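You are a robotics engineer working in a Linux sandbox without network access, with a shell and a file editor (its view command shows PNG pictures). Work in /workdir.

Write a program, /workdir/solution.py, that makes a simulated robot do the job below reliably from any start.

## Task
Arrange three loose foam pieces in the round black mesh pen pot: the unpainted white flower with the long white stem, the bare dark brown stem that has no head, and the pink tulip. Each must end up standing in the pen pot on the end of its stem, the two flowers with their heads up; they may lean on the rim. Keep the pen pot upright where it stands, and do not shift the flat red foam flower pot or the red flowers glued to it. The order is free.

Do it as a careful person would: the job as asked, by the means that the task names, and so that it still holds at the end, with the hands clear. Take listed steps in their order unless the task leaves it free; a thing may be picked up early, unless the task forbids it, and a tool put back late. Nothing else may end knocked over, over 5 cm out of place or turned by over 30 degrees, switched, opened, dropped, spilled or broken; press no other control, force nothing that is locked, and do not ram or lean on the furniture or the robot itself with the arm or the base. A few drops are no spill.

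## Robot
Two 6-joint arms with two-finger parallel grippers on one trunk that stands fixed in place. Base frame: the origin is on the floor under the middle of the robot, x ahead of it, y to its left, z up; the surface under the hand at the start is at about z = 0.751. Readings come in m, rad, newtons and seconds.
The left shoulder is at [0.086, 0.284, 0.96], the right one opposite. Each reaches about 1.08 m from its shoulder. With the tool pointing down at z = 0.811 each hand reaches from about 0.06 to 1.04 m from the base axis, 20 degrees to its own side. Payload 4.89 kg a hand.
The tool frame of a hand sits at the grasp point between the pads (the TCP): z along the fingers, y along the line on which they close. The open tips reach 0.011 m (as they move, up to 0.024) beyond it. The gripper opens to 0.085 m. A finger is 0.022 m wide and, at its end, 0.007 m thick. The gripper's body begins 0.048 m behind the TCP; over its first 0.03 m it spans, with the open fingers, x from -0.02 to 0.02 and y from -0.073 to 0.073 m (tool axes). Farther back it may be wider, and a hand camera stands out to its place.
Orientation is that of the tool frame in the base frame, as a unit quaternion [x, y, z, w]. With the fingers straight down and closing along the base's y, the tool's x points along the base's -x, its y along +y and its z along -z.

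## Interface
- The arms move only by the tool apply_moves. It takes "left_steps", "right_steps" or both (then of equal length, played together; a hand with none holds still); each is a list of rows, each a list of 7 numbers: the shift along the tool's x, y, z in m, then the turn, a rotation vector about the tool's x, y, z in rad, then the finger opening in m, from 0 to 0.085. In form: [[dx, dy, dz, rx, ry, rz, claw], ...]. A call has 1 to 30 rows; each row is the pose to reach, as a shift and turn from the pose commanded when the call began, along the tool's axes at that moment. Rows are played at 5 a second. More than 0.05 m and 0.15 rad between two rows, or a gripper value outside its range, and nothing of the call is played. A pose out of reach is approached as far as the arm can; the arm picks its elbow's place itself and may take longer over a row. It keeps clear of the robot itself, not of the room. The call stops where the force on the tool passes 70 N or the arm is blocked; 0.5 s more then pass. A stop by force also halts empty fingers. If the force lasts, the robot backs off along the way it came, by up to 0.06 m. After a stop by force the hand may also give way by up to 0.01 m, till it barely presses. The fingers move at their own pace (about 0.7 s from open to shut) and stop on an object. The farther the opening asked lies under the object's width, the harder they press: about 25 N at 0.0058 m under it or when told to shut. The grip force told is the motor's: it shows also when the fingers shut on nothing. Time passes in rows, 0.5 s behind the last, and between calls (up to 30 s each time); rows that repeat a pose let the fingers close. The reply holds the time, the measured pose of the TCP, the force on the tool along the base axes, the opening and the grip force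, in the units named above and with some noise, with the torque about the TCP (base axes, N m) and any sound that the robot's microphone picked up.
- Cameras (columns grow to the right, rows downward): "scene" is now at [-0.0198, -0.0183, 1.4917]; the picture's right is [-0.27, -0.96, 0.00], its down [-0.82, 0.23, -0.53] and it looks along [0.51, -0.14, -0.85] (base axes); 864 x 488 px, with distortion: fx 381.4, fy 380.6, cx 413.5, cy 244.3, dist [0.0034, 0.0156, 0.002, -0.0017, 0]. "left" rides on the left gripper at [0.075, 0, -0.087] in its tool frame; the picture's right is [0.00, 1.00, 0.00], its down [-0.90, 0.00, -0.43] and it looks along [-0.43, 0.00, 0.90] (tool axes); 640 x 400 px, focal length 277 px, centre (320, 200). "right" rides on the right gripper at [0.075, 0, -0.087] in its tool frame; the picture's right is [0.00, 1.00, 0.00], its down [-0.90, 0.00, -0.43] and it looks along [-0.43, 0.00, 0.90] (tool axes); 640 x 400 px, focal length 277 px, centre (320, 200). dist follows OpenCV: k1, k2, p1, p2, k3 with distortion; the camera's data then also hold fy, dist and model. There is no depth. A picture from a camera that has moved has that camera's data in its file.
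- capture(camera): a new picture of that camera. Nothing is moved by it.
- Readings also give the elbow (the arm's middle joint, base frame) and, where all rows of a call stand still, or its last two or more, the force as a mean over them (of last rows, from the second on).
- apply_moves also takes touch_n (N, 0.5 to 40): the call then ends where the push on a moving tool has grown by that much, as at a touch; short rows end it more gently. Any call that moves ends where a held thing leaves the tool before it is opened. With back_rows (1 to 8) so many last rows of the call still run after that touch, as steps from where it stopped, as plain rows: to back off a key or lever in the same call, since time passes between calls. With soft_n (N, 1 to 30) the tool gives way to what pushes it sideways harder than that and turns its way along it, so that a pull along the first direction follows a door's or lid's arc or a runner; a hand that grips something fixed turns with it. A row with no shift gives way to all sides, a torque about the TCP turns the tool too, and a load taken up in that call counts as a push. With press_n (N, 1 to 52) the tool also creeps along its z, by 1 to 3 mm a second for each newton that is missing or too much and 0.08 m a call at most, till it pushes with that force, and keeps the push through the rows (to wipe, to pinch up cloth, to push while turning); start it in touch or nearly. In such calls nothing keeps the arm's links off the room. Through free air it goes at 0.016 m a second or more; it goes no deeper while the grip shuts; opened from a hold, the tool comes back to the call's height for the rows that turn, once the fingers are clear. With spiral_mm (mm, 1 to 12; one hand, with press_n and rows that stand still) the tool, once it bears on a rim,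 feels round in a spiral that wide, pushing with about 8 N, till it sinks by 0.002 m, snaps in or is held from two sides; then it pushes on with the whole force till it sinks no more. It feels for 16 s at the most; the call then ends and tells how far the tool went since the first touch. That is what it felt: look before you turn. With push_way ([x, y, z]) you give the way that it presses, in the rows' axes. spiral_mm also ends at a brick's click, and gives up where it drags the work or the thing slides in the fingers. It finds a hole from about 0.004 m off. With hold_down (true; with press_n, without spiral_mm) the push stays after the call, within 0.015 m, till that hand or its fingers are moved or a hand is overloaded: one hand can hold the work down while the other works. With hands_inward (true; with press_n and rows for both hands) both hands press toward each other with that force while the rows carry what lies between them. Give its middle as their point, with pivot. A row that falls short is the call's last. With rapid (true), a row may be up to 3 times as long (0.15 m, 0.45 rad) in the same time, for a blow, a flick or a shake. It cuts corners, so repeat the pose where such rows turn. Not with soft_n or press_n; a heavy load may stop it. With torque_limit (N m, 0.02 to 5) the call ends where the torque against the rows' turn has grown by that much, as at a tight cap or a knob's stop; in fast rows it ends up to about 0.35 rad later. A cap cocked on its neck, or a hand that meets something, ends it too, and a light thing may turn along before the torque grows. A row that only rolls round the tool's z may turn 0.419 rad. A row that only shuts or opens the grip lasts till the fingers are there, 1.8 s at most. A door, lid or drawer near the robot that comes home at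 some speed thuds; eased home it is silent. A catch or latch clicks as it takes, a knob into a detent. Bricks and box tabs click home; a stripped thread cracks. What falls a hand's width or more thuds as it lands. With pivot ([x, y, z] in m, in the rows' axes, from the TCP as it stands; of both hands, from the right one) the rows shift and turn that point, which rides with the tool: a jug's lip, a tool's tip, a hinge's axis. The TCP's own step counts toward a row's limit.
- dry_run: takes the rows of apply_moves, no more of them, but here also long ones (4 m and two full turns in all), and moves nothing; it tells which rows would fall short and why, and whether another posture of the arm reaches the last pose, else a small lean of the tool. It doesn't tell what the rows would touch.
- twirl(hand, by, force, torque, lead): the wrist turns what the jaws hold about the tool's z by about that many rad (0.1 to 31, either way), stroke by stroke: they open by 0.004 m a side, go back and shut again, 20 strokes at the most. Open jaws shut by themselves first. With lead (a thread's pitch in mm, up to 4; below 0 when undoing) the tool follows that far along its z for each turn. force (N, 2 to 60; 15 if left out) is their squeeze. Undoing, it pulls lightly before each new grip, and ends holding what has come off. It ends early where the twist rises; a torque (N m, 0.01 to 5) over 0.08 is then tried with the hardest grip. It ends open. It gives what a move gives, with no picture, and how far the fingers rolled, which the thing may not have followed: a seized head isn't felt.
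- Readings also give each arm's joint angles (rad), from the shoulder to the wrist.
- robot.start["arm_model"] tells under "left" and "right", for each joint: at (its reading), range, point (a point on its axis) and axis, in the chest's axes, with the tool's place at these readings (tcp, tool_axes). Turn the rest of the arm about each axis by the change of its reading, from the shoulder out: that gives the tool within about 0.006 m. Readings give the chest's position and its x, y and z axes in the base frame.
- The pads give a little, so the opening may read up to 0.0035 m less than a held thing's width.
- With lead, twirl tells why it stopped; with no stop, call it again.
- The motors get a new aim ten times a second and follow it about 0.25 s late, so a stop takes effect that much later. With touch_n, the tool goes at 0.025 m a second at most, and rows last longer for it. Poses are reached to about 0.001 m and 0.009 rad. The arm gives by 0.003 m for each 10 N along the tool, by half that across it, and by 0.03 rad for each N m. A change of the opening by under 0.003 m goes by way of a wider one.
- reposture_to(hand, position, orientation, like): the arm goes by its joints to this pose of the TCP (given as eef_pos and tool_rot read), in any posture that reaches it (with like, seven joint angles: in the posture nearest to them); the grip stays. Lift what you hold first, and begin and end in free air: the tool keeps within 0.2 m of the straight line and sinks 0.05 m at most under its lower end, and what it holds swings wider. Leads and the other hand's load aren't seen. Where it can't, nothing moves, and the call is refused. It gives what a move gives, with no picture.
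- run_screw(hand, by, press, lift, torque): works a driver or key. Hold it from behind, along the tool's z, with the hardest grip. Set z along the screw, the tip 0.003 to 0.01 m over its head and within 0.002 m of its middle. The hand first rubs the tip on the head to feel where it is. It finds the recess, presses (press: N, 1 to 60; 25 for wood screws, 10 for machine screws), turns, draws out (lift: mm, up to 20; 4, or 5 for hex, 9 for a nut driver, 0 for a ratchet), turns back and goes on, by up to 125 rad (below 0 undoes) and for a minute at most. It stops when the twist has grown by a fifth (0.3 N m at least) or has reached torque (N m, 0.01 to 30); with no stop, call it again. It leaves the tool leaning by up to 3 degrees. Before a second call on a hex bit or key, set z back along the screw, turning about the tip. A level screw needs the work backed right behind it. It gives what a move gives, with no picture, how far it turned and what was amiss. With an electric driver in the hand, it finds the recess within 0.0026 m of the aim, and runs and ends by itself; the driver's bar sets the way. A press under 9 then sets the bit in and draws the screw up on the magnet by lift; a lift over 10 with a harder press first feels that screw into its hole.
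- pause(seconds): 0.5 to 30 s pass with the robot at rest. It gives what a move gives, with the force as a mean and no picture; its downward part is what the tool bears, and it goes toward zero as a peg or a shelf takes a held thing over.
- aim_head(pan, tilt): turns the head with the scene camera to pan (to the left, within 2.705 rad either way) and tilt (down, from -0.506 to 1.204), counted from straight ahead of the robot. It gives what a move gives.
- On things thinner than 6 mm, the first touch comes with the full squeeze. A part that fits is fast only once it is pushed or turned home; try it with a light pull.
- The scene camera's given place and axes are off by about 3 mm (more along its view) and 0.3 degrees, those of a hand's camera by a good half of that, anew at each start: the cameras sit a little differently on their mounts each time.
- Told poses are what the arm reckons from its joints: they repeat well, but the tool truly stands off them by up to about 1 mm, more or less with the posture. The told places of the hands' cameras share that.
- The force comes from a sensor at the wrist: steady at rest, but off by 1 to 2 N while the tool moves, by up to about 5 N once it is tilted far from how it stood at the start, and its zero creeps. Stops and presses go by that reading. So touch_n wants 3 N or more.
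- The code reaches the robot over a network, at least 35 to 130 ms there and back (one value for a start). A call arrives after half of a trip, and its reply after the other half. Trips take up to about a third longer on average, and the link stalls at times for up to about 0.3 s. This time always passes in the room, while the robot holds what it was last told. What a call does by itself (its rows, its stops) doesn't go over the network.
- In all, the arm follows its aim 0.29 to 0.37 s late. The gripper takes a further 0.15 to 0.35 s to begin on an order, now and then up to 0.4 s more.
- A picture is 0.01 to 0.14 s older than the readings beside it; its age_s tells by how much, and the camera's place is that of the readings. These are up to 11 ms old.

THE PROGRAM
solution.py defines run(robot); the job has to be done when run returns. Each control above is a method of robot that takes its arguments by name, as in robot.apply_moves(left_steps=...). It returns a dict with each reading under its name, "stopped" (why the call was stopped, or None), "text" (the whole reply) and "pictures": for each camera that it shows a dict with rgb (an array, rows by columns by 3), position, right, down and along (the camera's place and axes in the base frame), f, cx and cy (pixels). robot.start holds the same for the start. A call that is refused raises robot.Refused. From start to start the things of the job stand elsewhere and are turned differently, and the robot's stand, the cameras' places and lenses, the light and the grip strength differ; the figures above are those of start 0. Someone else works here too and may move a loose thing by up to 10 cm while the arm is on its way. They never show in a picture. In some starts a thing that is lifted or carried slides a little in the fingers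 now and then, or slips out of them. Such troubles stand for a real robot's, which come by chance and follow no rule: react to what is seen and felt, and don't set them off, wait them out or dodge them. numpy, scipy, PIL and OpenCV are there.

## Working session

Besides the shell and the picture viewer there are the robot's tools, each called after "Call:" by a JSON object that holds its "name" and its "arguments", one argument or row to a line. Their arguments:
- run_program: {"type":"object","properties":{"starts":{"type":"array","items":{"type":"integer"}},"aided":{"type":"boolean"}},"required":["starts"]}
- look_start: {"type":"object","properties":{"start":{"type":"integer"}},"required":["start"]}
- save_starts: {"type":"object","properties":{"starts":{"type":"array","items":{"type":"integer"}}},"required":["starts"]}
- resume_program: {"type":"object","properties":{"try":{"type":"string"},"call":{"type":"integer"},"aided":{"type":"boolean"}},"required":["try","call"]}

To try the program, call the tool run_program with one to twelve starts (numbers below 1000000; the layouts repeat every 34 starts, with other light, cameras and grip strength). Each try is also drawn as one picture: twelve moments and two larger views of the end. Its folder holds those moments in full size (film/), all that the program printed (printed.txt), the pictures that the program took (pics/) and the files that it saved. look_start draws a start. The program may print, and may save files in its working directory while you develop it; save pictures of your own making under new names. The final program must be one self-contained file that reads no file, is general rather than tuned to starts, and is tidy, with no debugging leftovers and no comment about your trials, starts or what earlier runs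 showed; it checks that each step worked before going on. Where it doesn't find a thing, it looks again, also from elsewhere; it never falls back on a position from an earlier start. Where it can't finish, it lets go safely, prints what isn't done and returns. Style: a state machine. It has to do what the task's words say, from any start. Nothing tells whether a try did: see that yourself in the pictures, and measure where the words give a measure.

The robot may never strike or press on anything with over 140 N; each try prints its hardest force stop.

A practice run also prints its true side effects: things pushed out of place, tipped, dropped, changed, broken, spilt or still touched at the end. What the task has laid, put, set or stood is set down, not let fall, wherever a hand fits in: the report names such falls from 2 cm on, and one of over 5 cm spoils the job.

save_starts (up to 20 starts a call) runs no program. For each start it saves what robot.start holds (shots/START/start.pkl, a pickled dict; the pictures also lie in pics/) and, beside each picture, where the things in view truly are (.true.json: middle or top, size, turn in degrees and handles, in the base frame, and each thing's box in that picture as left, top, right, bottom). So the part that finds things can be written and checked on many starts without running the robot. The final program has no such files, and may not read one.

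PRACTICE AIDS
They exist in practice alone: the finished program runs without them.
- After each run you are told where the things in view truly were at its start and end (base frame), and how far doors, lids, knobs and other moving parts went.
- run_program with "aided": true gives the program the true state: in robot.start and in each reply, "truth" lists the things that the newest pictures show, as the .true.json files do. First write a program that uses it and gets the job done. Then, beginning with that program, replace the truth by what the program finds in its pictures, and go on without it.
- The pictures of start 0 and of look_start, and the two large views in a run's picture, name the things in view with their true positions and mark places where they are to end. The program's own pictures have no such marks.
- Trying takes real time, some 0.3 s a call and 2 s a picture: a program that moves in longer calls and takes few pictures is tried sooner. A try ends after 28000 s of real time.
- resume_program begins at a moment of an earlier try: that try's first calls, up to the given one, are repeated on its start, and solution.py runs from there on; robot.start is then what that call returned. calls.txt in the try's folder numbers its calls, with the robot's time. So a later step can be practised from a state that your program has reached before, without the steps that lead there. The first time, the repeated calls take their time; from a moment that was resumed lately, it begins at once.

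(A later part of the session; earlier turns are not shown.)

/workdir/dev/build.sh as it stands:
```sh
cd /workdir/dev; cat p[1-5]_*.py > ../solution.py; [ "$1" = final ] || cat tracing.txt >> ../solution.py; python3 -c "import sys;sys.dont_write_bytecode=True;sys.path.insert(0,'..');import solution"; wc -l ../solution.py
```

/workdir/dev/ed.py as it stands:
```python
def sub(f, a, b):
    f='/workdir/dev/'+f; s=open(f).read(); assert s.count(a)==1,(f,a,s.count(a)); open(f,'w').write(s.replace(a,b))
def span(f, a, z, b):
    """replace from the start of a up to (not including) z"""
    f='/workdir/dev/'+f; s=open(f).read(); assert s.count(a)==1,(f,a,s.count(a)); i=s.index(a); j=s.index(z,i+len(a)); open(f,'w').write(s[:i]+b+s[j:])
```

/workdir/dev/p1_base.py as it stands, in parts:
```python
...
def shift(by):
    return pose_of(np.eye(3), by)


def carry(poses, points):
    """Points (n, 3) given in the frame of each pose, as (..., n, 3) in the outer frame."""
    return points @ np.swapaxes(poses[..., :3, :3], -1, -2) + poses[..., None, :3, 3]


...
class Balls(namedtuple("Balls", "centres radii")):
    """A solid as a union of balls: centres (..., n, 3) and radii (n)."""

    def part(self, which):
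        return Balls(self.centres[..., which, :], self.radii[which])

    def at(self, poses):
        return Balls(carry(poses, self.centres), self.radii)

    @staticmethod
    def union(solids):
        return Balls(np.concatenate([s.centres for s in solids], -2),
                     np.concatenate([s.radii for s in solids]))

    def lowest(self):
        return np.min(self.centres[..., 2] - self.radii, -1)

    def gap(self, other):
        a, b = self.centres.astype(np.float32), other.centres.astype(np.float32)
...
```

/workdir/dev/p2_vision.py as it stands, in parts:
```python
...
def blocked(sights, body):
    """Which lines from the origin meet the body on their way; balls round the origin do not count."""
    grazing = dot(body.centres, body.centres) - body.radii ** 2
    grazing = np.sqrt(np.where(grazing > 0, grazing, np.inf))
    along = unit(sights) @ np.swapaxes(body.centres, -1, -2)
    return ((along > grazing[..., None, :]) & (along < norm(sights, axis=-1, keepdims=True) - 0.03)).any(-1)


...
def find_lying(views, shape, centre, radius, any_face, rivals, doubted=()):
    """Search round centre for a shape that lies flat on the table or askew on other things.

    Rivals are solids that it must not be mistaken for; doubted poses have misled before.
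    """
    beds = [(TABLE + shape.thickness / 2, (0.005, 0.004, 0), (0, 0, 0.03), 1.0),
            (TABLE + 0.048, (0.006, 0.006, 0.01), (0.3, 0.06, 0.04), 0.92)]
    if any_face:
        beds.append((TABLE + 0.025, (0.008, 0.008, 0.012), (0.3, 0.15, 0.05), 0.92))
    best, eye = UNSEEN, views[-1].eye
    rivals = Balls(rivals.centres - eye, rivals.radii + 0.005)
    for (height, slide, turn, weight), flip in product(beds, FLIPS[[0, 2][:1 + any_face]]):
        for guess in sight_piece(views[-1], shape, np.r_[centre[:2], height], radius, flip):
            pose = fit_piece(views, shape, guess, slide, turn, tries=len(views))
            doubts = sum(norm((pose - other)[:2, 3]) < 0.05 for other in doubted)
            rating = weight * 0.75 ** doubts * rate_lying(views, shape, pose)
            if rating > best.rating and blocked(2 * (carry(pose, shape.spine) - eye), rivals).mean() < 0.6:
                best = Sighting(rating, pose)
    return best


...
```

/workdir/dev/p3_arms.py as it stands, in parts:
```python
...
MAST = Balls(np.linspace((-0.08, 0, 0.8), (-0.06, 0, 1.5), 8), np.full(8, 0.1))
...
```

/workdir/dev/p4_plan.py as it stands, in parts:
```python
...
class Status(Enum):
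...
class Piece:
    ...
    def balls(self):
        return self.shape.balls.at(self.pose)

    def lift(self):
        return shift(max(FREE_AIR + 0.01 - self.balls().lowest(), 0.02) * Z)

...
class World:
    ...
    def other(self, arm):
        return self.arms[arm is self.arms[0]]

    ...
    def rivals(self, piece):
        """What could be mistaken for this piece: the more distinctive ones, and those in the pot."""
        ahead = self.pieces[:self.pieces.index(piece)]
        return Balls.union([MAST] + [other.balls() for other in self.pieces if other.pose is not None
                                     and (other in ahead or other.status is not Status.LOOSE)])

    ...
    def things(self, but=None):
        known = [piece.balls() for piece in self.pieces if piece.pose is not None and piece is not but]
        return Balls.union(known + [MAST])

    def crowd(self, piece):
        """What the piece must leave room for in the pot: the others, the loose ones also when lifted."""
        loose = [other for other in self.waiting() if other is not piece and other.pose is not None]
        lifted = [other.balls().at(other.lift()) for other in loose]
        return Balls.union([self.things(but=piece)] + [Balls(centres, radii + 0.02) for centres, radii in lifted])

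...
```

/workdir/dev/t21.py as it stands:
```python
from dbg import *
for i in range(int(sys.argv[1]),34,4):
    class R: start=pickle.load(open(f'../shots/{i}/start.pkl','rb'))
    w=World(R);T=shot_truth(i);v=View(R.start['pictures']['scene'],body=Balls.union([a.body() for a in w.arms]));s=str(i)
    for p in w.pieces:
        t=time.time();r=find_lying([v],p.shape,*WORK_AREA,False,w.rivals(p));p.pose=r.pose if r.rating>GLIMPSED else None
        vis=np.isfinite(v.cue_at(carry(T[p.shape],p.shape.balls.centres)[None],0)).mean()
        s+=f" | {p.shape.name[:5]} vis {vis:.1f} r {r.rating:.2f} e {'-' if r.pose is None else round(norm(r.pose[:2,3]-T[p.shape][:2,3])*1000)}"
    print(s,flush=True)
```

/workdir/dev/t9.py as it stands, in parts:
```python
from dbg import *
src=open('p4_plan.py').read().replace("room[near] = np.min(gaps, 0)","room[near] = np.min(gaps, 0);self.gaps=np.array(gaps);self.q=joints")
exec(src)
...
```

```bash
cd /workdir/dev; cat > e.py <<'EOF'
from ed import *
sub('p4_plan.py','''        return Balls.union([MAST] + [other.balls() for other in self.pieces if other.pose is not None
                                     and (other in ahead or other.status is not Status.LOOSE)])''','''        return [other.balls() for other in self.pieces
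                if other.pose is not None and (other in ahead or other.status is not Status.LOOSE)]''')
sub('p4_plan.py','''        lifted = [other.balls().at(other.lift()) for other in loose]
        return Balls.union([self.things(but=piece)] + [Balls(centres, radii + 0.02) for centres, radii in lifted])''','''        lifted = [other.balls().at(other.lift()).grown(0.02) for other in loose]
        return Balls.union([self.things(but=piece), *lifted])''')
sub('p1_base.py','''    @staticmethod
    def union''','''    def grown(self, by):
        return Balls(self.centres, self.radii + by)

    @staticmethod
    def union''')
sub('p2_vision.py','''    rivals = Balls(rivals.centres - eye, rivals.radii + 0.005)
''','''    rivals = [rival.at(shift(-eye)).grown(0.005) for rival in rivals]
''')
sub('p2_vision.py','''            if rating > best.rating and blocked(2 * (carry(pose, shape.spine) - eye), rivals).mean() < 0.6:
''','''            sights = 2 * (carry(pose, shape.spine) - eye)
            if rating > best.rating and all(blocked(sights, rival).mean() < 0.6 for rival in rivals):
''')
EOF
python3 e.py; bash build.sh; export OMP_NUM_THREADS=1 OPENBLAS_NUM_THREADS=1; (timeout 280 python3 t21.py 0;timeout 280 python3 t21.py 1)>o1.txt & (timeout 280 python3 t21.py 3;timeout 280 python3 t21.py 2)>o2.txt; wait; cat o1.txt o2.txt | sort -n
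```

```text
1554 ../solution.py
0 | pink  vis 1.0 r 0.60 e 4 | white vis 1.0 r 0.70 e 1 | brown vis 1.0 r 0.59 e 1
1 | pink  vis 1.0 r 0.47 e 7 | white vis 1.0 r 0.86 e 5 | brown vis 1.0 r 0.51 e 3
2 | pink  vis 1.0 r 0.48 e 3 | white vis 1.0 r 0.83 e 2 | brown vis 1.0 r 0.42 e 28
3 | pink  vis 1.0 r 0.49 e 5 | white vis 1.0 r 0.87 e 5 | brown vis 1.0 r 0.49 e 3
4 | pink  vis 1.0 r 0.47 e 8 | white vis 1.0 r 0.79 e 4 | brown vis 1.0 r 0.57 e 29
5 | pink  vis 1.0 r 0.55 e 11 | white vis 1.0 r 0.88 e 8 | brown vis 1.0 r 0.62 e 10
6 | pink  vis 1.0 r 0.58 e 4 | white vis 1.0 r 0.77 e 5 | brown vis 1.0 r 0.62 e 5
7 | pink  vis 1.0 r 0.52 e 8 | white vis 1.0 r 0.81 e 6 | brown vis 1.0 r 0.64 e 9
8 | pink  vis 1.0 r 0.57 e 2 | white vis 1.0 r 0.72 e 4 | brown vis 1.0 r 0.56 e 14
9 | pink  vis 1.0 r 0.50 e 2 | white vis 1.0 r 0.73 e 3 | brown vis 1.0 r 0.57 e 9
10 | pink  vis 1.0 r 0.53 e 7 | white vis 1.0 r 0.76 e 4 | brown vis 1.0 r 0.63 e 7
11 | pink  vis 1.0 r 0.50 e 5 | white vis 1.0 r 0.73 e 4 | brown vis 1.0 r 0.65 e 7
12 | pink  vis 1.0 r 0.54 e 5 | white vis 1.0 r 0.89 e 3 | brown vis 1.0 r 0.54 e 8
13 | pink  vis 1.0 r 0.53 e 3 | white vis 1.0 r 0.75 e 1 | brown vis 1.0 r 0.53 e 5
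14 | pink  vis 1.0 r 0.56 e 3 | white vis 1.0 r 0.71 e 4 | brown vis 1.0 r 0.60 e 3
15 | pink  vis 1.0 r 0.62 e 9 | white vis 1.0 r 0.71 e 8 | brown vis 1.0 r 0.67 e 6
16 | pink  vis 1.0 r 0.61 e 3 | white vis 1.0 r 0.65 e 2 | brown vis 0.9 r 0.28 e 92
17 | pink  vis 1.0 r 0.39 e 11 | white vis 1.0 r 0.76 e 11 | brown vis 1.0 r 0.48 e 38
18 | pink  vis 1.0 r 0.38 e 15 | white vis 1.0 r 0.79 e 11 | brown vis 1.0 r 0.50 e 4
19 | pink  vis 1.0 r 0.60 e 3 | white vis 1.0 r 0.81 e 4 | brown vis 1.0 r 0.63 e 5
20 | pink  vis 1.0 r 0.49 e 3 | white vis 1.0 r 0.71 e 2 | brown vis 0.9 r 0.41 e 26
21 | pink  vis 1.0 r 0.61 e 2 | white vis 1.0 r 0.85 e 4 | brown vis 1.0 r 0.70 e 6
22 | pink  vis 1.0 r 0.55 e 2 | white vis 1.0 r 0.84 e 3 | brown vis 1.0 r 0.73 e 3
23 | pink  vis 1.0 r 0.44 e 12 | white vis 1.0 r 0.83 e 3 | brown vis 1.0 r 0.55 e 12
24 | pink  vis 1.0 r 0.50 e 67 | white vis 1.0 r 0.76 e 10 | brown vis 1.0 r 0.25 e 678
25 | pink  vis 1.0 r 0.53 e 3 | white vis 1.0 r 0.83 e 4 | brown vis 1.0 r 0.55 e 7
26 | pink  vis 1.0 r 0.51 e 8 | white vis 1.0 r 0.76 e 6 | brown vis 1.0 r 0.46 e 12
27 | pink  vis 1.0 r 0.59 e 11 | white vis 1.0 r 0.82 e 5 | brown vis 1.0 r 0.50 e 22
28 | pink  vis 1.0 r 0.48 e 11 | white vis 1.0 r 0.86 e 8 | brown vis 1.0 r 0.38 e 33
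29 | pink  vis 1.0 r 0.53 e 10 | white vis 1.0 r 0.80 e 4 | brown vis 1.0 r 0.58 e 4
30 | pink  vis 1.0 r 0.46 e 43 | white vis 1.0 r 0.87 e 8 | brown vis 0.9 r 0.30 e 524
31 | pink  vis 1.0 r 0.44 e 9 | white vis 1.0 r 0.78 e 10 | brown vis 1.0 r 0.53 e 33
32 | pink  vis 1.0 r 0.44 e 5 | white vis 1.0 r 0.73 e 3 | brown vis 1.0 r 0.49 e 10
33 | pink  vis 1.0 r 0.54 e 9 | white vis 1.0 r 0.84 e 5 | brown vis 1.0 r 0.63 e 6
```

Call:
{"name": "run_program", "arguments": {
  "starts": [8,11,31,16,24,30,3,15,21,27,9,17],
  "aided": true
}}

```text
start 8: the program crashed; ended at 817 s after 229 calls; force stops 0; side effects: none; picture: runs/009_start8/film.png
truly, at the start (base frame, m): unpainted foam flower middle [0.342, -0.272, 0.755], turned 136.0 degrees; foam stem middle [0.398, 0.549, 0.755], turned 53.0 degrees; foam tulip middle [0.648, 0.004, 0.799], turned 89.0 degrees; foam offcut middle [0.629, 0.351, 0.819], turned 96.0 degrees; foam offcut middle [0.728, 0.357, 0.828], turned 121.0 degrees; foam offcut middle [0.654, 0.329, 0.81], turned 144.0 degrees; foam bar middle [0.681, 0.428, 0.795], turned 29.0 degrees; foam offcut middle [0.642, 0.417, 0.786], turned 65.0 degrees; foam scrap middle [0.689, 0.407, 0.793], turned 102.0 degrees; foam offcut middle [0.73, 0.338, 0.806], turned 101.0 degrees; foam flower middle [0.761, -0.123, 0.791], turned 90.0 degrees; foam flower middle [0.759, -0.045, 0.791], turned 90.0 degrees; foam offcut middle [0.672, 0.229, 0.823], turned 94.0 degrees; foam offcut middle [0.742, 0.348, 0.79], turned 55.0 degrees; foam flower middle [0.756, 0.033, 0.791], turned 90.0 degrees; foam offcut middle [0.628, 0.233, 0.789], turned 3.0 degrees
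truly, at the end (base frame, m): unpainted foam flower middle [0.244, 0.028, 0.889], turned 37.0 degrees; foam stem middle [0.346, 0.075, 0.851], turned 5.0 degrees; foam tulip middle [0.398, 0.068, 0.891], turned 7.0 degrees
truly, parts that move: wooden box lid turns from 0 (shut) to 100 (open) degrees: -0 at the start, -0 to -0 on the way, -0 at the end
VERIFY (brown stem): it is not seen standing in the pot
APPROACH (brown stem): it lies where neither hand can take it
INSPECT (brown stem): a closer look does not show it there
APPROACH (brown stem): it lies where neither hand can take it
GRIP (brown stem): the right arm stopped short (stopped in row 7 (right hand): the force on the tool changed by as much as was asked; the commanded pose now lies on the row's line, as far along as the tool got)
INSPECT (brown stem): a closer look does not show it there
GRIP (brown stem): the right arm stopped short (stopped in row 3 (right hand): the force on the tool changed by as much as was asked; the commanded pose now lies on the row's line, as far along as the tool got)
SEARCH (brown stem): it is not to be seen on the table
All three pieces stand in the pen pot.
Traceback (most recent call last):
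  File "solution.py", line 1554, in run
    finally: pickle.dump(LOG, open("log.pkl", "wb"))
             ~~~~~~~~~~~^^^^^^^^^^^^^^^^^^^^^^^^^^^^
_pickle.PicklingError: Can't pickle <class '<run_path>.Balls'>: import of module '<run_path>' failed

start 11: the program crashed; ended at 684 s after 198 calls; force stops 0; side effects: none; picture: runs/009_start11/film.png
truly, at the start (base frame, m): unpainted foam flower middle [0.4, -0.304, 0.755], turned 128.0 degrees; pen pot top [0.369, -0.084, 0.754], turned 151.0 degrees; foam stem middle [0.415, 0.242, 0.755], turned -43.0 degrees; foam tulip middle [0.698, -0.096, 0.799], turned 89.0 degrees; foam offcut middle [0.722, 0.129, 0.823], turned 94.0 degrees; foam offcut middle [0.679, 0.251, 0.819], turned 96.0 degrees; foam offcut middle [0.704, 0.229, 0.81], turned 144.0 degrees; foam offcut middle [0.678, 0.133, 0.789], turned 3.0 degrees; foam offcut middle [0.731, 0.122, 0.806], turned 67.0 degrees; foam offcut middle [0.778, 0.257, 0.828], turned 121.0 degrees; foam flower middle [0.811, -0.223, 0.791], turned 90.0 degrees; foam offcut middle [0.78, 0.238, 0.806], turned 101.0 degrees; wooden box lid middle [0.7, -0.526, 0.819], turned to -0.0 degrees (shut 0.0, open 100.0); foam offcut middle [0.692, 0.317, 0.786], turned 65.0 degrees; foam scrap middle [0.739, 0.307, 0.793], turned 102.0 degrees; foam leaf middle [0.806, 0.16, 0.786], turned 177.0 degrees
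truly, at the end (base frame, m): unpainted foam flower middle [0.299, -0.081, 0.898], turned 15.0 degrees; pen pot top [0.37, -0.088, 0.754], turned 151.0 degrees; foam stem middle [0.343, -0.071, 0.85], turned 152.0 degrees; foam tulip middle [0.313, -0.049, 0.903], turned 144.0 degrees
truly, parts that move: wooden box lid turns from 0 (shut) to 100 (open) degrees: -0 at the start, -0 to -0 on the way, -0 at the end
APPROACH (brown stem): it has been moved
APPROACH (pink tulip): it has been moved
LOWER (pink tulip): it slipped out of the fingers
VERIFY (pink tulip): it is not seen standing in the pot
SEARCH (pink tulip): it is not to be seen on the table
All three pieces stand in the pen pot.
Traceback (most recent call last):
  File "solution.py", line 1554, in run
    finally: pickle.dump(LOG, open("log.pkl", "wb"))
             ~~~~~~~~~~~^^^^^^^^^^^^^^^^^^^^^^^^^^^^
_pickle.PicklingError: Can't pickle <class '<run_path>.Balls'>: import of module '<run_path>' failed

start 31: the program crashed; ended at 308 s after 123 calls; force stops 0; side effects: none; picture: runs/009_start31/film.png
truly, at the start (base frame, m): unpainted foam flower middle [0.452, -0.034, 0.755], turned 174.0 degrees; foam stem middle [0.396, 0.446, 0.755], turned 33.0 degrees; foam tulip middle [0.648, -0.046, 0.799], turned 89.0 degrees; foam offcut middle [0.629, 0.301, 0.819], turned 96.0 degrees; foam offcut middle [0.642, 0.367, 0.786], turned 65.0 degrees; foam bar middle [0.681, 0.378, 0.795], turned 29.0 degrees; foam scrap middle [0.69, 0.357, 0.793], turned 102.0 degrees; foam offcut middle [0.654, 0.278, 0.81], turned 144.0 degrees; foam offcut middle [0.728, 0.307, 0.828], turned 121.0 degrees; foam flower middle [0.759, -0.096, 0.791], turned 90.0 degrees; foam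 flower middle [0.761, -0.174, 0.791], turned 90.0 degrees; foam sheet offcut middle [0.624, 0.531, 0.766], turned 102.0 degrees; foam flower middle [0.756, -0.017, 0.791], turned 90.0 degrees; foam offcut middle [0.73, 0.288, 0.806], turned 101.0 degrees; foam offcut middle [0.742, 0.298, 0.79], turned 55.0 degrees; hot glue stick middle [0.794, 0.381, 0.785], turned 121.0 degrees
truly, at the end (base frame, m): unpainted foam flower middle [0.211, -0.034, 0.889], turned 23.0 degrees; pen pot top [0.282, 0.006, 0.754], turned 162.0 degrees; foam stem middle [0.318, 0.008, 0.849], turned 20.0 degrees; foam tulip middle [0.359, 0.044, 0.894], turned 27.0 degrees
truly, parts that move: wooden box lid turns from 0 (shut) to 100 (open) degrees: -0 at the start, -0 to -0 on the way, -0 at the end
All three pieces stand in the pen pot.
Traceback (most recent call last):
  File "solution.py", line 1554, in run
    finally: pickle.dump(LOG, open("log.pkl", "wb"))
             ~~~~~~~~~~~^^^^^^^^^^^^^^^^^^^^^^^^^^^^
_pickle.PicklingError: Can't pickle <class '<run_path>.Balls'>: import of module '<run_path>' failed

start 16: the program crashed; ended at 418 s after 165 calls; force stops 0; side effects: none; picture: runs/009_start16/film.png
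truly, at the start (base frame, m): unpainted foam flower middle [0.375, -0.004, 0.756], turned -88.0 degrees; pen pot top [0.448, 0.129, 0.754], turned -86.0 degrees; foam stem middle [0.363, 0.484, 0.755], turned -108.0 degrees; foam tulip middle [0.648, 0.004, 0.799], turned 89.0 degrees; foam flower middle [0.759, -0.046, 0.791], turned 90.0 degrees; foam flower middle [0.756, 0.033, 0.791], turned 90.0 degrees; foam flower middle [0.761, -0.124, 0.791], turned 90.0 degrees; foam offcut middle [0.642, 0.417, 0.786], turned 65.0 degrees; foam offcut middle [0.629, 0.351, 0.819], turned 96.0 degrees; foam bar middle [0.681, 0.428, 0.795], turned 29.0 degrees; foam sheet offcut middle [0.624, 0.581, 0.766], turned 102.0 degrees; foam flower middle [0.785, 0.084, 0.791], turned 90.0 degrees; foam scrap middle [0.69, 0.407, 0.793], turned 102.0 degrees; foam flower middle [0.804, -0.163, 0.791], turned 90.0 degrees; foam offcut middle [0.654, 0.328, 0.81], turned 144.0 degrees; foam offcut middle [0.728, 0.357, 0.828], turned 121.0 degrees
truly, at the end (base frame, m): unpainted foam flower middle [0.379, 0.099, 0.886], turned 22.0 degrees; pen pot top [0.447, 0.131, 0.754], turned -85.0 degrees; foam stem middle [0.484, 0.14, 0.852], turned -139.0 degrees; foam tulip middle [0.472, 0.207, 0.897], turned 44.0 degrees
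truly, parts that move: wooden box lid turns from 0 (shut) to 100 (open) degrees: -0 at the start, -0 to -0 on the way, -0 at the end
LOWER (brown stem): it has slid in the fingers
LOWER (white flower): it has slid in the fingers
INSPECT (pink tulip): a closer look does not show it there
INSPECT (pink tulip): a closer look does not show it there
All three pieces stand in the pen pot.
Traceback (most recent call last):
  File "solution.py", line 1554, in run
    finally: pickle.dump(LOG, open("log.pkl", "wb"))
             ~~~~~~~~~~~^^^^^^^^^^^^^^^^^^^^^^^^^^^^
_pickle.PicklingError: Can't pickle <class '<run_path>.Balls'>: import of module '<run_path>' failed

start 24: the program crashed; ended at 584 s after 200 calls; force stops 0; side effects: none; picture: runs/009_start24/film.png
truly, at the start (base frame, m): unpainted foam flower middle [0.498, -0.279, 0.755], turned -178.0 degrees; foam stem middle [0.597, 0.358, 0.755], turned -99.0 degrees; foam tulip middle [0.848, 0.004, 0.799], turned 89.0 degrees; pen pot middle [0.575, 0.149, 0.799], turned -45.0 degrees; wooden box lid middle [0.85, -0.426, 0.819], turned to -0.0 degrees (shut 0.0, open 100.0); wooden box middle [0.85, -0.426, 0.781], turned 85.0 degrees; foam flower middle [0.961, -0.124, 0.791], turned 90.0 degrees; foam flower middle [1.004, -0.163, 0.791], turned 90.0 degrees; foam offcut middle [0.829, 0.351, 0.819], turned 96.0 degrees; foam flower middle [0.959, -0.046, 0.791], turned 90.0 degrees; foam offcut middle [0.828, 0.233, 0.789], turned 2.0 degrees
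truly, at the end (base frame, m): unpainted foam flower middle [0.505, 0.128, 0.889], turned 5.0 degrees; pen pot top [0.575, 0.149, 0.754], turned -45.0 degrees; foam stem middle [0.612, 0.156, 0.849], turned 174.0 degrees; foam tulip middle [0.489, 0.142, 0.891], turned -180.0 degrees
truly, parts that move: wooden box lid turns from 0 (shut) to 100 (open) degrees: -0 at the start, -0 to -0 on the way, -0 at the end
GRIP (brown stem): it slipped out of the fingers
GRIP (brown stem): it slipped out of the fingers
INSPECT (brown stem): a closer look does not show it there
INSPECT (brown stem): a closer look does not show it there
All three pieces stand in the pen pot.
Traceback (most recent call last):
  File "solution.py", line 1554, in run
    finally: pickle.dump(LOG, open("log.pkl", "wb"))
             ~~~~~~~~~~~^^^^^^^^^^^^^^^^^^^^^^^^^^^^
_pickle.PicklingError: Can't pickle <class '<run_path>.Balls'>: import of module '<run_path>' failed

start 30: the program crashed; ended at 345 s after 139 calls; force stops 0; side effects: white flower broken; picture: runs/009_start30/film.png
truly, at the start (base frame, m): unpainted foam flower middle [0.38, -0.119, 0.756], turned 65.0 degrees; pen pot top [0.444, 0.122, 0.754], turned -16.0 degrees; foam stem middle [0.383, 0.538, 0.755], turned 131.0 degrees; foam tulip middle [0.648, -0.046, 0.799], turned 89.0 degrees; foam offcut middle [0.629, 0.301, 0.819], turned 96.0 degrees; foam flower middle [0.759, -0.096, 0.791], turned 90.0 degrees; foam offcut middle [0.642, 0.367, 0.786], turned 65.0 degrees; foam flower middle [0.761, -0.174, 0.791], turned 90.0 degrees; foam flower middle [0.756, -0.017, 0.791], turned 90.0 degrees; foam bar middle [0.681, 0.378, 0.795], turned 29.0 degrees; foam offcut middle [0.654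, 0.278, 0.81], turned 144.0 degrees; foam scrap middle [0.69, 0.357, 0.793], turned 102.0 degrees; foam sheet offcut middle [0.624, 0.531, 0.766], turned 102.0 degrees; foam offcut middle [0.728, 0.307, 0.828], turned 121.0 degrees; foam flower middle [0.785, 0.034, 0.791], turned 90.0 degrees; foam flower middle [0.804, -0.213, 0.791], turned 90.0 degrees
truly, at the end (base frame, m): unpainted foam flower middle [0.373, 0.145, 0.888], turned -16.0 degrees; pen pot top [0.444, 0.122, 0.754], turned -16.0 degrees; foam stem middle [0.479, 0.112, 0.846], turned 166.0 degrees; foam tulip middle [0.52, 0.086, 0.896], turned -20.0 degrees
truly, parts that move: lighter child lock slides from 0 (shut) to 6 (open) mm: -0 at the start, -0 to -0 on the way, -0 at the end; lighter trigger slides from 0 (shut) to 9 (open) mm: -0 at the start, -0 to -0 on the way, -0 at the end; wooden box lid turns from 0 (shut) to 100 (open) degrees: -0 at the start, -0 to -0 on the way, -0 at the end
SURVEY (brown stem): the left arm stopped short (held up)
SURVEY (brown stem): the right arm stopped short (stopped in row 1 (left hand): the arm was blocked (arm near the other arm); the commanded pose is now the measured one)
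SURVEY (brown stem): the right arm stopped short (held up)
All three pieces stand in the pen pot.
Traceback (most recent call last):
  File "solution.py", line 1554, in run
    finally: pickle.dump(LOG, open("log.pkl", "wb"))
             ~~~~~~~~~~~^^^^^^^^^^^^^^^^^^^^^^^^^^^^
_pickle.PicklingError: Can't pickle <class '<run_path>.Balls'>: import of module '<run_path>' failed

start 3: the program crashed; ended at 426 s after 165 calls; force stops 0; side effects: none; picture: runs/009_start3/film.png
truly, at the start (base frame, m): unpainted foam flower middle [0.44, -0.326, 0.755], turned -146.0 degrees; pen pot top [0.445, 0.111, 0.754], turned 177.0 degrees; foam stem middle [0.439, 0.489, 0.755], turned -134.0 degrees; foam tulip middle [0.748, 0.004, 0.799], turned 89.0 degrees; foam offcut middle [0.729, 0.351, 0.819], turned 96.0 degrees; foam offcut middle [0.772, 0.228, 0.823], turned 94.0 degrees; foam offcut middle [0.728, 0.233, 0.789], turned 2.0 degrees; foam offcut middle [0.754, 0.328, 0.81], turned 144.0 degrees; foam offcut middle [0.781, 0.222, 0.806], turned 67.0 degrees; foam offcut middle [0.828, 0.357, 0.828], turned 121.0 degrees; foam offcut middle [0.742, 0.417, 0.786], turned 65.0 degrees; foam offcut middle [0.83, 0.338, 0.806], turned 101.0 degrees; foam scrap middle [0.79, 0.407, 0.793], turned 102.0 degrees; foam bar middle [0.781, 0.428, 0.795], turned 29.0 degrees; pen pot middle [0.445, 0.111, 0.799], turned 177.0 degrees; foam offcut middle [0.842, 0.348, 0.79], turned 55.0 degrees
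truly, at the end (base frame, m): unpainted foam flower middle [0.376, 0.103, 0.895], turned 21.0 degrees; pen pot top [0.445, 0.111, 0.754], turned 177.0 degrees; foam stem middle [0.479, 0.125, 0.846], turned -167.0 degrees; foam tulip middle [0.531, 0.125, 0.891], turned 12.0 degrees
truly, parts that move: wooden box lid turns from 0 (shut) to 100 (open) degrees: -0 at the start, -0 to -0 on the way, -0 at the end
APPROACH (pink tulip): it has been moved
APPROACH (pink tulip): it has been moved
APPROACH (pink tulip): it has been moved
All three pieces stand in the pen pot.
Traceback (most recent call last):
  File "solution.py", line 1554, in run
    finally: pickle.dump(LOG, open("log.pkl", "wb"))
             ~~~~~~~~~~~^^^^^^^^^^^^^^^^^^^^^^^^^^^^
_pickle.PicklingError: Can't pickle <class '<run_path>.Balls'>: import of module '<run_path>' failed

start 15: the program crashed; ended at 312 s after 128 calls; force stops 0; side effects: none; picture: runs/009_start15/film.png
truly, at the start (base frame, m): unpainted foam flower middle [0.538, -0.266, 0.756], turned -6.0 degrees; pen pot top [0.403, 0.085, 0.754], turned -80.0 degrees; foam stem middle [0.359, 0.263, 0.755], turned 69.0 degrees; foam tulip middle [0.698, 0.004, 0.799], turned 89.0 degrees; foam offcut middle [0.679, 0.351, 0.819], turned 96.0 degrees; foam offcut middle [0.704, 0.328, 0.81], turned 144.0 degrees; foam offcut middle [0.778, 0.357, 0.828], turned 121.0 degrees; foam offcut middle [0.722, 0.228, 0.823], turned 94.0 degrees; foam offcut middle [0.692, 0.417, 0.786], turned 65.0 degrees; foam bar middle [0.731, 0.428, 0.795], turned 29.0 degrees; foam scrap middle [0.74, 0.407, 0.793], turned 102.0 degrees; foam offcut middle [0.678, 0.233, 0.789], turned 2.0 degrees; foam offcut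 middle [0.78, 0.338, 0.806], turned 101.0 degrees; foam offcut middle [0.731, 0.222, 0.806], turned 67.0 degrees; foam offcut middle [0.792, 0.348, 0.79], turned 55.0 degrees; foam leaf middle [0.806, 0.26, 0.786], turned 177.0 degrees
truly, at the end (base frame, m): unpainted foam flower middle [0.335, 0.061, 0.898], turned 21.0 degrees; foam stem middle [0.437, 0.072, 0.847], turned 169.0 degrees; foam tulip middle [0.332, 0.131, 0.893], turned 152.0 degrees
truly, parts that move: wooden box lid turns from 0 (shut) to 100 (open) degrees: -0 at the start, -0 to -0 on the way, -0 at the end
APPROACH (brown stem): it has been moved
All three pieces stand in the pen pot.
Traceback (most recent call last):
  File "solution.py", line 1554, in run
    finally: pickle.dump(LOG, open("log.pkl", "wb"))
             ~~~~~~~~~~~^^^^^^^^^^^^^^^^^^^^^^^^^^^^
_pickle.PicklingError: Can't pickle <class '<run_path>.Balls'>: import of module '<run_path>' failed

start 21: the program crashed; ended at 976 s after 266 calls; force stops 0; side effects: none; picture: runs/009_start21/film.png
truly, at the start (base frame, m): unpainted foam flower middle [0.372, -0.391, 0.755], turned -153.0 degrees; foam stem middle [0.377, 0.137, 0.755], turned 0.0 degrees; foam tulip middle [0.698, -0.096, 0.799], turned 89.0 degrees; foam offcut middle [0.722, 0.129, 0.823], turned 94.0 degrees; foam offcut middle [0.731, 0.122, 0.806], turned 67.0 degrees; foam offcut middle [0.678, 0.133, 0.789], turned 3.0 degrees; foam flower middle [0.835, -0.016, 0.791], turned 90.0 degrees; foam offcut middle [0.679, 0.251, 0.819], turned 96.0 degrees; foam offcut middle [0.704, 0.229, 0.81], turned 144.0 degrees; foam leaf middle [0.797, 0.067, 0.785], turned 126.0 degrees; foam flower middle [0.806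, -0.067, 0.791], turned 90.0 degrees; foam leaf middle [0.806, 0.16, 0.786], turned 177.0 degrees; foam offcut middle [0.778, 0.257, 0.828], turned 121.0 degrees; foam offcut middle [0.78, 0.238, 0.806], turned 101.0 degrees; foam scrap middle [0.851, 0.09, 0.786], turned 51.0 degrees; foam scrap middle [0.858, 0.078, 0.787], turned 94.0 degrees
truly, at the end (base frame, m): unpainted foam flower middle [0.403, -0.122, 0.897], turned 20.0 degrees; pen pot top [0.464, -0.147, 0.754], turned -90.0 degrees; foam stem middle [0.501, -0.152, 0.847], turned -16.0 degrees; foam tulip middle [0.545, -0.177, 0.891], turned -15.0 degrees
truly, parts that move: wooden box lid turns from 0 (shut) to 100 (open) degrees: -0 at the start, -0 to -0 on the way, -0 at the end
INSPECT (brown stem): a closer look does not show it there
APPROACH (brown stem): it has been moved
VERIFY (brown stem): it is not seen standing in the pot
APPROACH (brown stem): it lies where neither hand can take it
INSPECT (brown stem): a closer look does not show it there
INSPECT (brown stem): a closer look does not show it there
GRIP (brown stem): the left arm stopped short (stopped in row 6 (left hand): the force on the tool changed by as much as was asked; the commanded pose now lies on the row's line, as far along as the tool got)
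GRIP (brown stem): the left arm stopped short (stopped in row 6 (left hand): the force on the tool changed by as much as was asked; the commanded pose now lies on the row's line, as far along as the tool got)
INSPECT (brown stem): a closer look does not show it there
INSPECT (brown stem): a closer look does not show it there
Not done. Not seen standing in the pen pot: brown stem.
Traceback (most recent call last):
  File "solution.py", line 1554, in run
    finally: pickle.dump(LOG, open("log.pkl", "wb"))
             ~~~~~~~~~~~^^^^^^^^^^^^^^^^^^^^^^^^^^^^
_pickle.PicklingError: Can't pickle <class '<run_path>.Balls'>: import of module '<run_path>' failed

start 27: the program crashed; ended at 289 s after 120 calls; force stops 0; side effects: none; picture: runs/009_start27/film.png
truly, at the start (base frame, m): unpainted foam flower middle [0.438, -0.192, 0.755], turned -160.0 degrees; foam stem middle [0.349, 0.367, 0.755], turned -167.0 degrees; foam tulip middle [0.648, 0.004, 0.799], turned 89.0 degrees; foam offcut middle [0.629, 0.351, 0.819], turned 96.0 degrees; foam flower middle [0.759, -0.046, 0.791], turned 90.0 degrees; foam flower middle [0.761, -0.124, 0.791], turned 90.0 degrees; foam offcut middle [0.654, 0.328, 0.81], turned 144.0 degrees; foam offcut middle [0.728, 0.357, 0.828], turned 121.0 degrees; foam flower middle [0.756, 0.033, 0.791], turned 90.0 degrees; foam offcut middle [0.672, 0.228, 0.823], turned 94.0 degrees; foam offcut middle [0.642, 0.417, 0.786], turned 65.0 degrees; foam bar middle [0.681, 0.428, 0.795], turned 29.0 degrees; foam scrap middle [0.69, 0.407, 0.793], turned 102.0 degrees; foam offcut middle [0.73, 0.338, 0.806], turned 101.0 degrees; foam offcut middle [0.628, 0.233, 0.789], turned 2.0 degrees; foam offcut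 middle [0.681, 0.222, 0.806], turned 67.0 degrees
truly, at the end (base frame, m): unpainted foam flower middle [0.22, 0.135, 0.893], turned 28.0 degrees; pen pot top [0.289, 0.124, 0.754], turned -85.0 degrees; foam stem middle [0.324, 0.114, 0.846], turned 163.0 degrees; foam tulip middle [0.364, 0.087, 0.894], turned -17.0 degrees
truly, parts that move: wooden box lid turns from 0 (shut) to 100 (open) degrees: -0 at the start, -0 to -0 on the way, -0 at the end
All three pieces stand in the pen pot.
Traceback (most recent call last):
  File "solution.py", line 1554, in run
    finally: pickle.dump(LOG, open("log.pkl", "wb"))
             ~~~~~~~~~~~^^^^^^^^^^^^^^^^^^^^^^^^^^^^
_pickle.PicklingError: Can't pickle <class '<run_path>.Balls'>: import of module '<run_path>' failed

start 9: the program crashed; ended at 296 s after 122 calls; force stops 0; side effects: none; picture: runs/009_start9/film.png
truly, at the start (base frame, m): unpainted foam flower middle [0.405, -0.207, 0.755], turned -15.0 degrees; pen pot top [0.346, 0.032, 0.754], turned -85.0 degrees; foam stem middle [0.429, 0.212, 0.755], turned 58.0 degrees; foam tulip middle [0.648, -0.096, 0.799], turned 89.0 degrees; foam flower middle [0.761, -0.224, 0.791], turned 90.0 degrees; foam flower middle [0.804, -0.263, 0.791], turned 90.0 degrees; foam offcut middle [0.629, 0.251, 0.819], turned 96.0 degrees; foam flower middle [0.759, -0.146, 0.791], turned 90.0 degrees; foam offcut middle [0.654, 0.228, 0.81], turned 144.0 degrees; foam offcut middle [0.728, 0.257, 0.828], turned 121.0 degrees; foam offcut middle [0.672, 0.128, 0.823], turned 94.0 degrees; foam flower middle [0.756, -0.067, 0.791], turned 90.0 degrees; foam offcut middle [0.642, 0.317, 0.786], turned 65.0 degrees; foam bar middle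 [0.681, 0.328, 0.795], turned 29.0 degrees; foam offcut middle [0.628, 0.133, 0.789], turned 2.0 degrees; foam scrap middle [0.69, 0.307, 0.793], turned 102.0 degrees
truly, at the end (base frame, m): unpainted foam flower middle [0.279, 0.006, 0.898], turned 35.0 degrees; foam stem middle [0.377, 0.013, 0.847], turned 153.0 degrees; foam tulip middle [0.282, 0.088, 0.894], turned 145.0 degrees
truly, parts that move: wooden box lid turns from 0 (shut) to 100 (open) degrees: -0 at the start, -0 to -0 on the way, -0 at the end
All three pieces stand in the pen pot.
Traceback (most recent call last):
  File "solution.py", line 1554, in run
    finally: pickle.dump(LOG, open("log.pkl", "wb"))
             ~~~~~~~~~~~^^^^^^^^^^^^^^^^^^^^^^^^^^^^
_pickle.PicklingError: Can't pickle <class '<run_path>.Balls'>: import of module '<run_path>' failed

start 17: the program crashed; ended at 490 s after 169 calls; force stops 0; side effects: none; picture: runs/009_start17/film.png
truly, at the start (base frame, m): unpainted foam flower middle [0.401, -0.227, 0.755], turned 0.0 degrees; foam stem middle [0.427, 0.275, 0.756], turned -6.0 degrees; foam tulip middle [0.648, 0.004, 0.799], turned 89.0 degrees; foam flower middle [0.761, -0.123, 0.791], turned 90.0 degrees; foam flower middle [0.805, -0.163, 0.791], turned 90.0 degrees; foam flower middle [0.759, -0.045, 0.791], turned 90.0 degrees; foam offcut middle [0.672, 0.229, 0.823], turned 94.0 degrees; foam offcut middle [0.629, 0.351, 0.819], turned 96.0 degrees; foam flower middle [0.756, 0.033, 0.791], turned 90.0 degrees; foam offcut middle [0.654, 0.329, 0.81], turned 144.0 degrees; foam offcut middle [0.628, 0.233, 0.789], turned 3.0 degrees; foam offcut middle [0.681, 0.222, 0.806], turned 67.0 degrees; foam offcut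 middle [0.728, 0.357, 0.828], turned 121.0 degrees; wooden box lid middle [0.65, -0.426, 0.819], turned to -0.0 degrees (shut 0.0, open 100.0); foam offcut middle [0.73, 0.338, 0.806], turned 101.0 degrees; foam offcut middle [0.642, 0.417, 0.786], turned 65.0 degrees
truly, at the end (base frame, m): unpainted foam flower middle [0.331, 0.077, 0.897], turned -13.0 degrees; pen pot top [0.399, 0.055, 0.754], turned 165.0 degrees; foam stem middle [0.43, 0.035, 0.847], turned -24.0 degrees; foam tulip middle [0.328, 0.104, 0.891], turned 150.0 degrees
truly, parts that move: wooden box lid turns from 0 (shut) to 100 (open) degrees: -0 at the start, -0 to -0 on the way, -0 at the end
INSPECT (brown stem): a closer look does not show it there
INSPECT (brown stem): a closer look does not show it there
APPROACH (brown stem): it has been moved
All three pieces stand in the pen pot.
Traceback (most recent call last):
  File "solution.py", line 1554, in run
    finally: pickle.dump(LOG, open("log.pkl", "wb"))
             ~~~~~~~~~~~^^^^^^^^^^^^^^^^^^^^^^^^^^^^
_pickle.PicklingError: Can't pickle <class '<run_path>.Balls'>: import of module '<run_path>' failed
```

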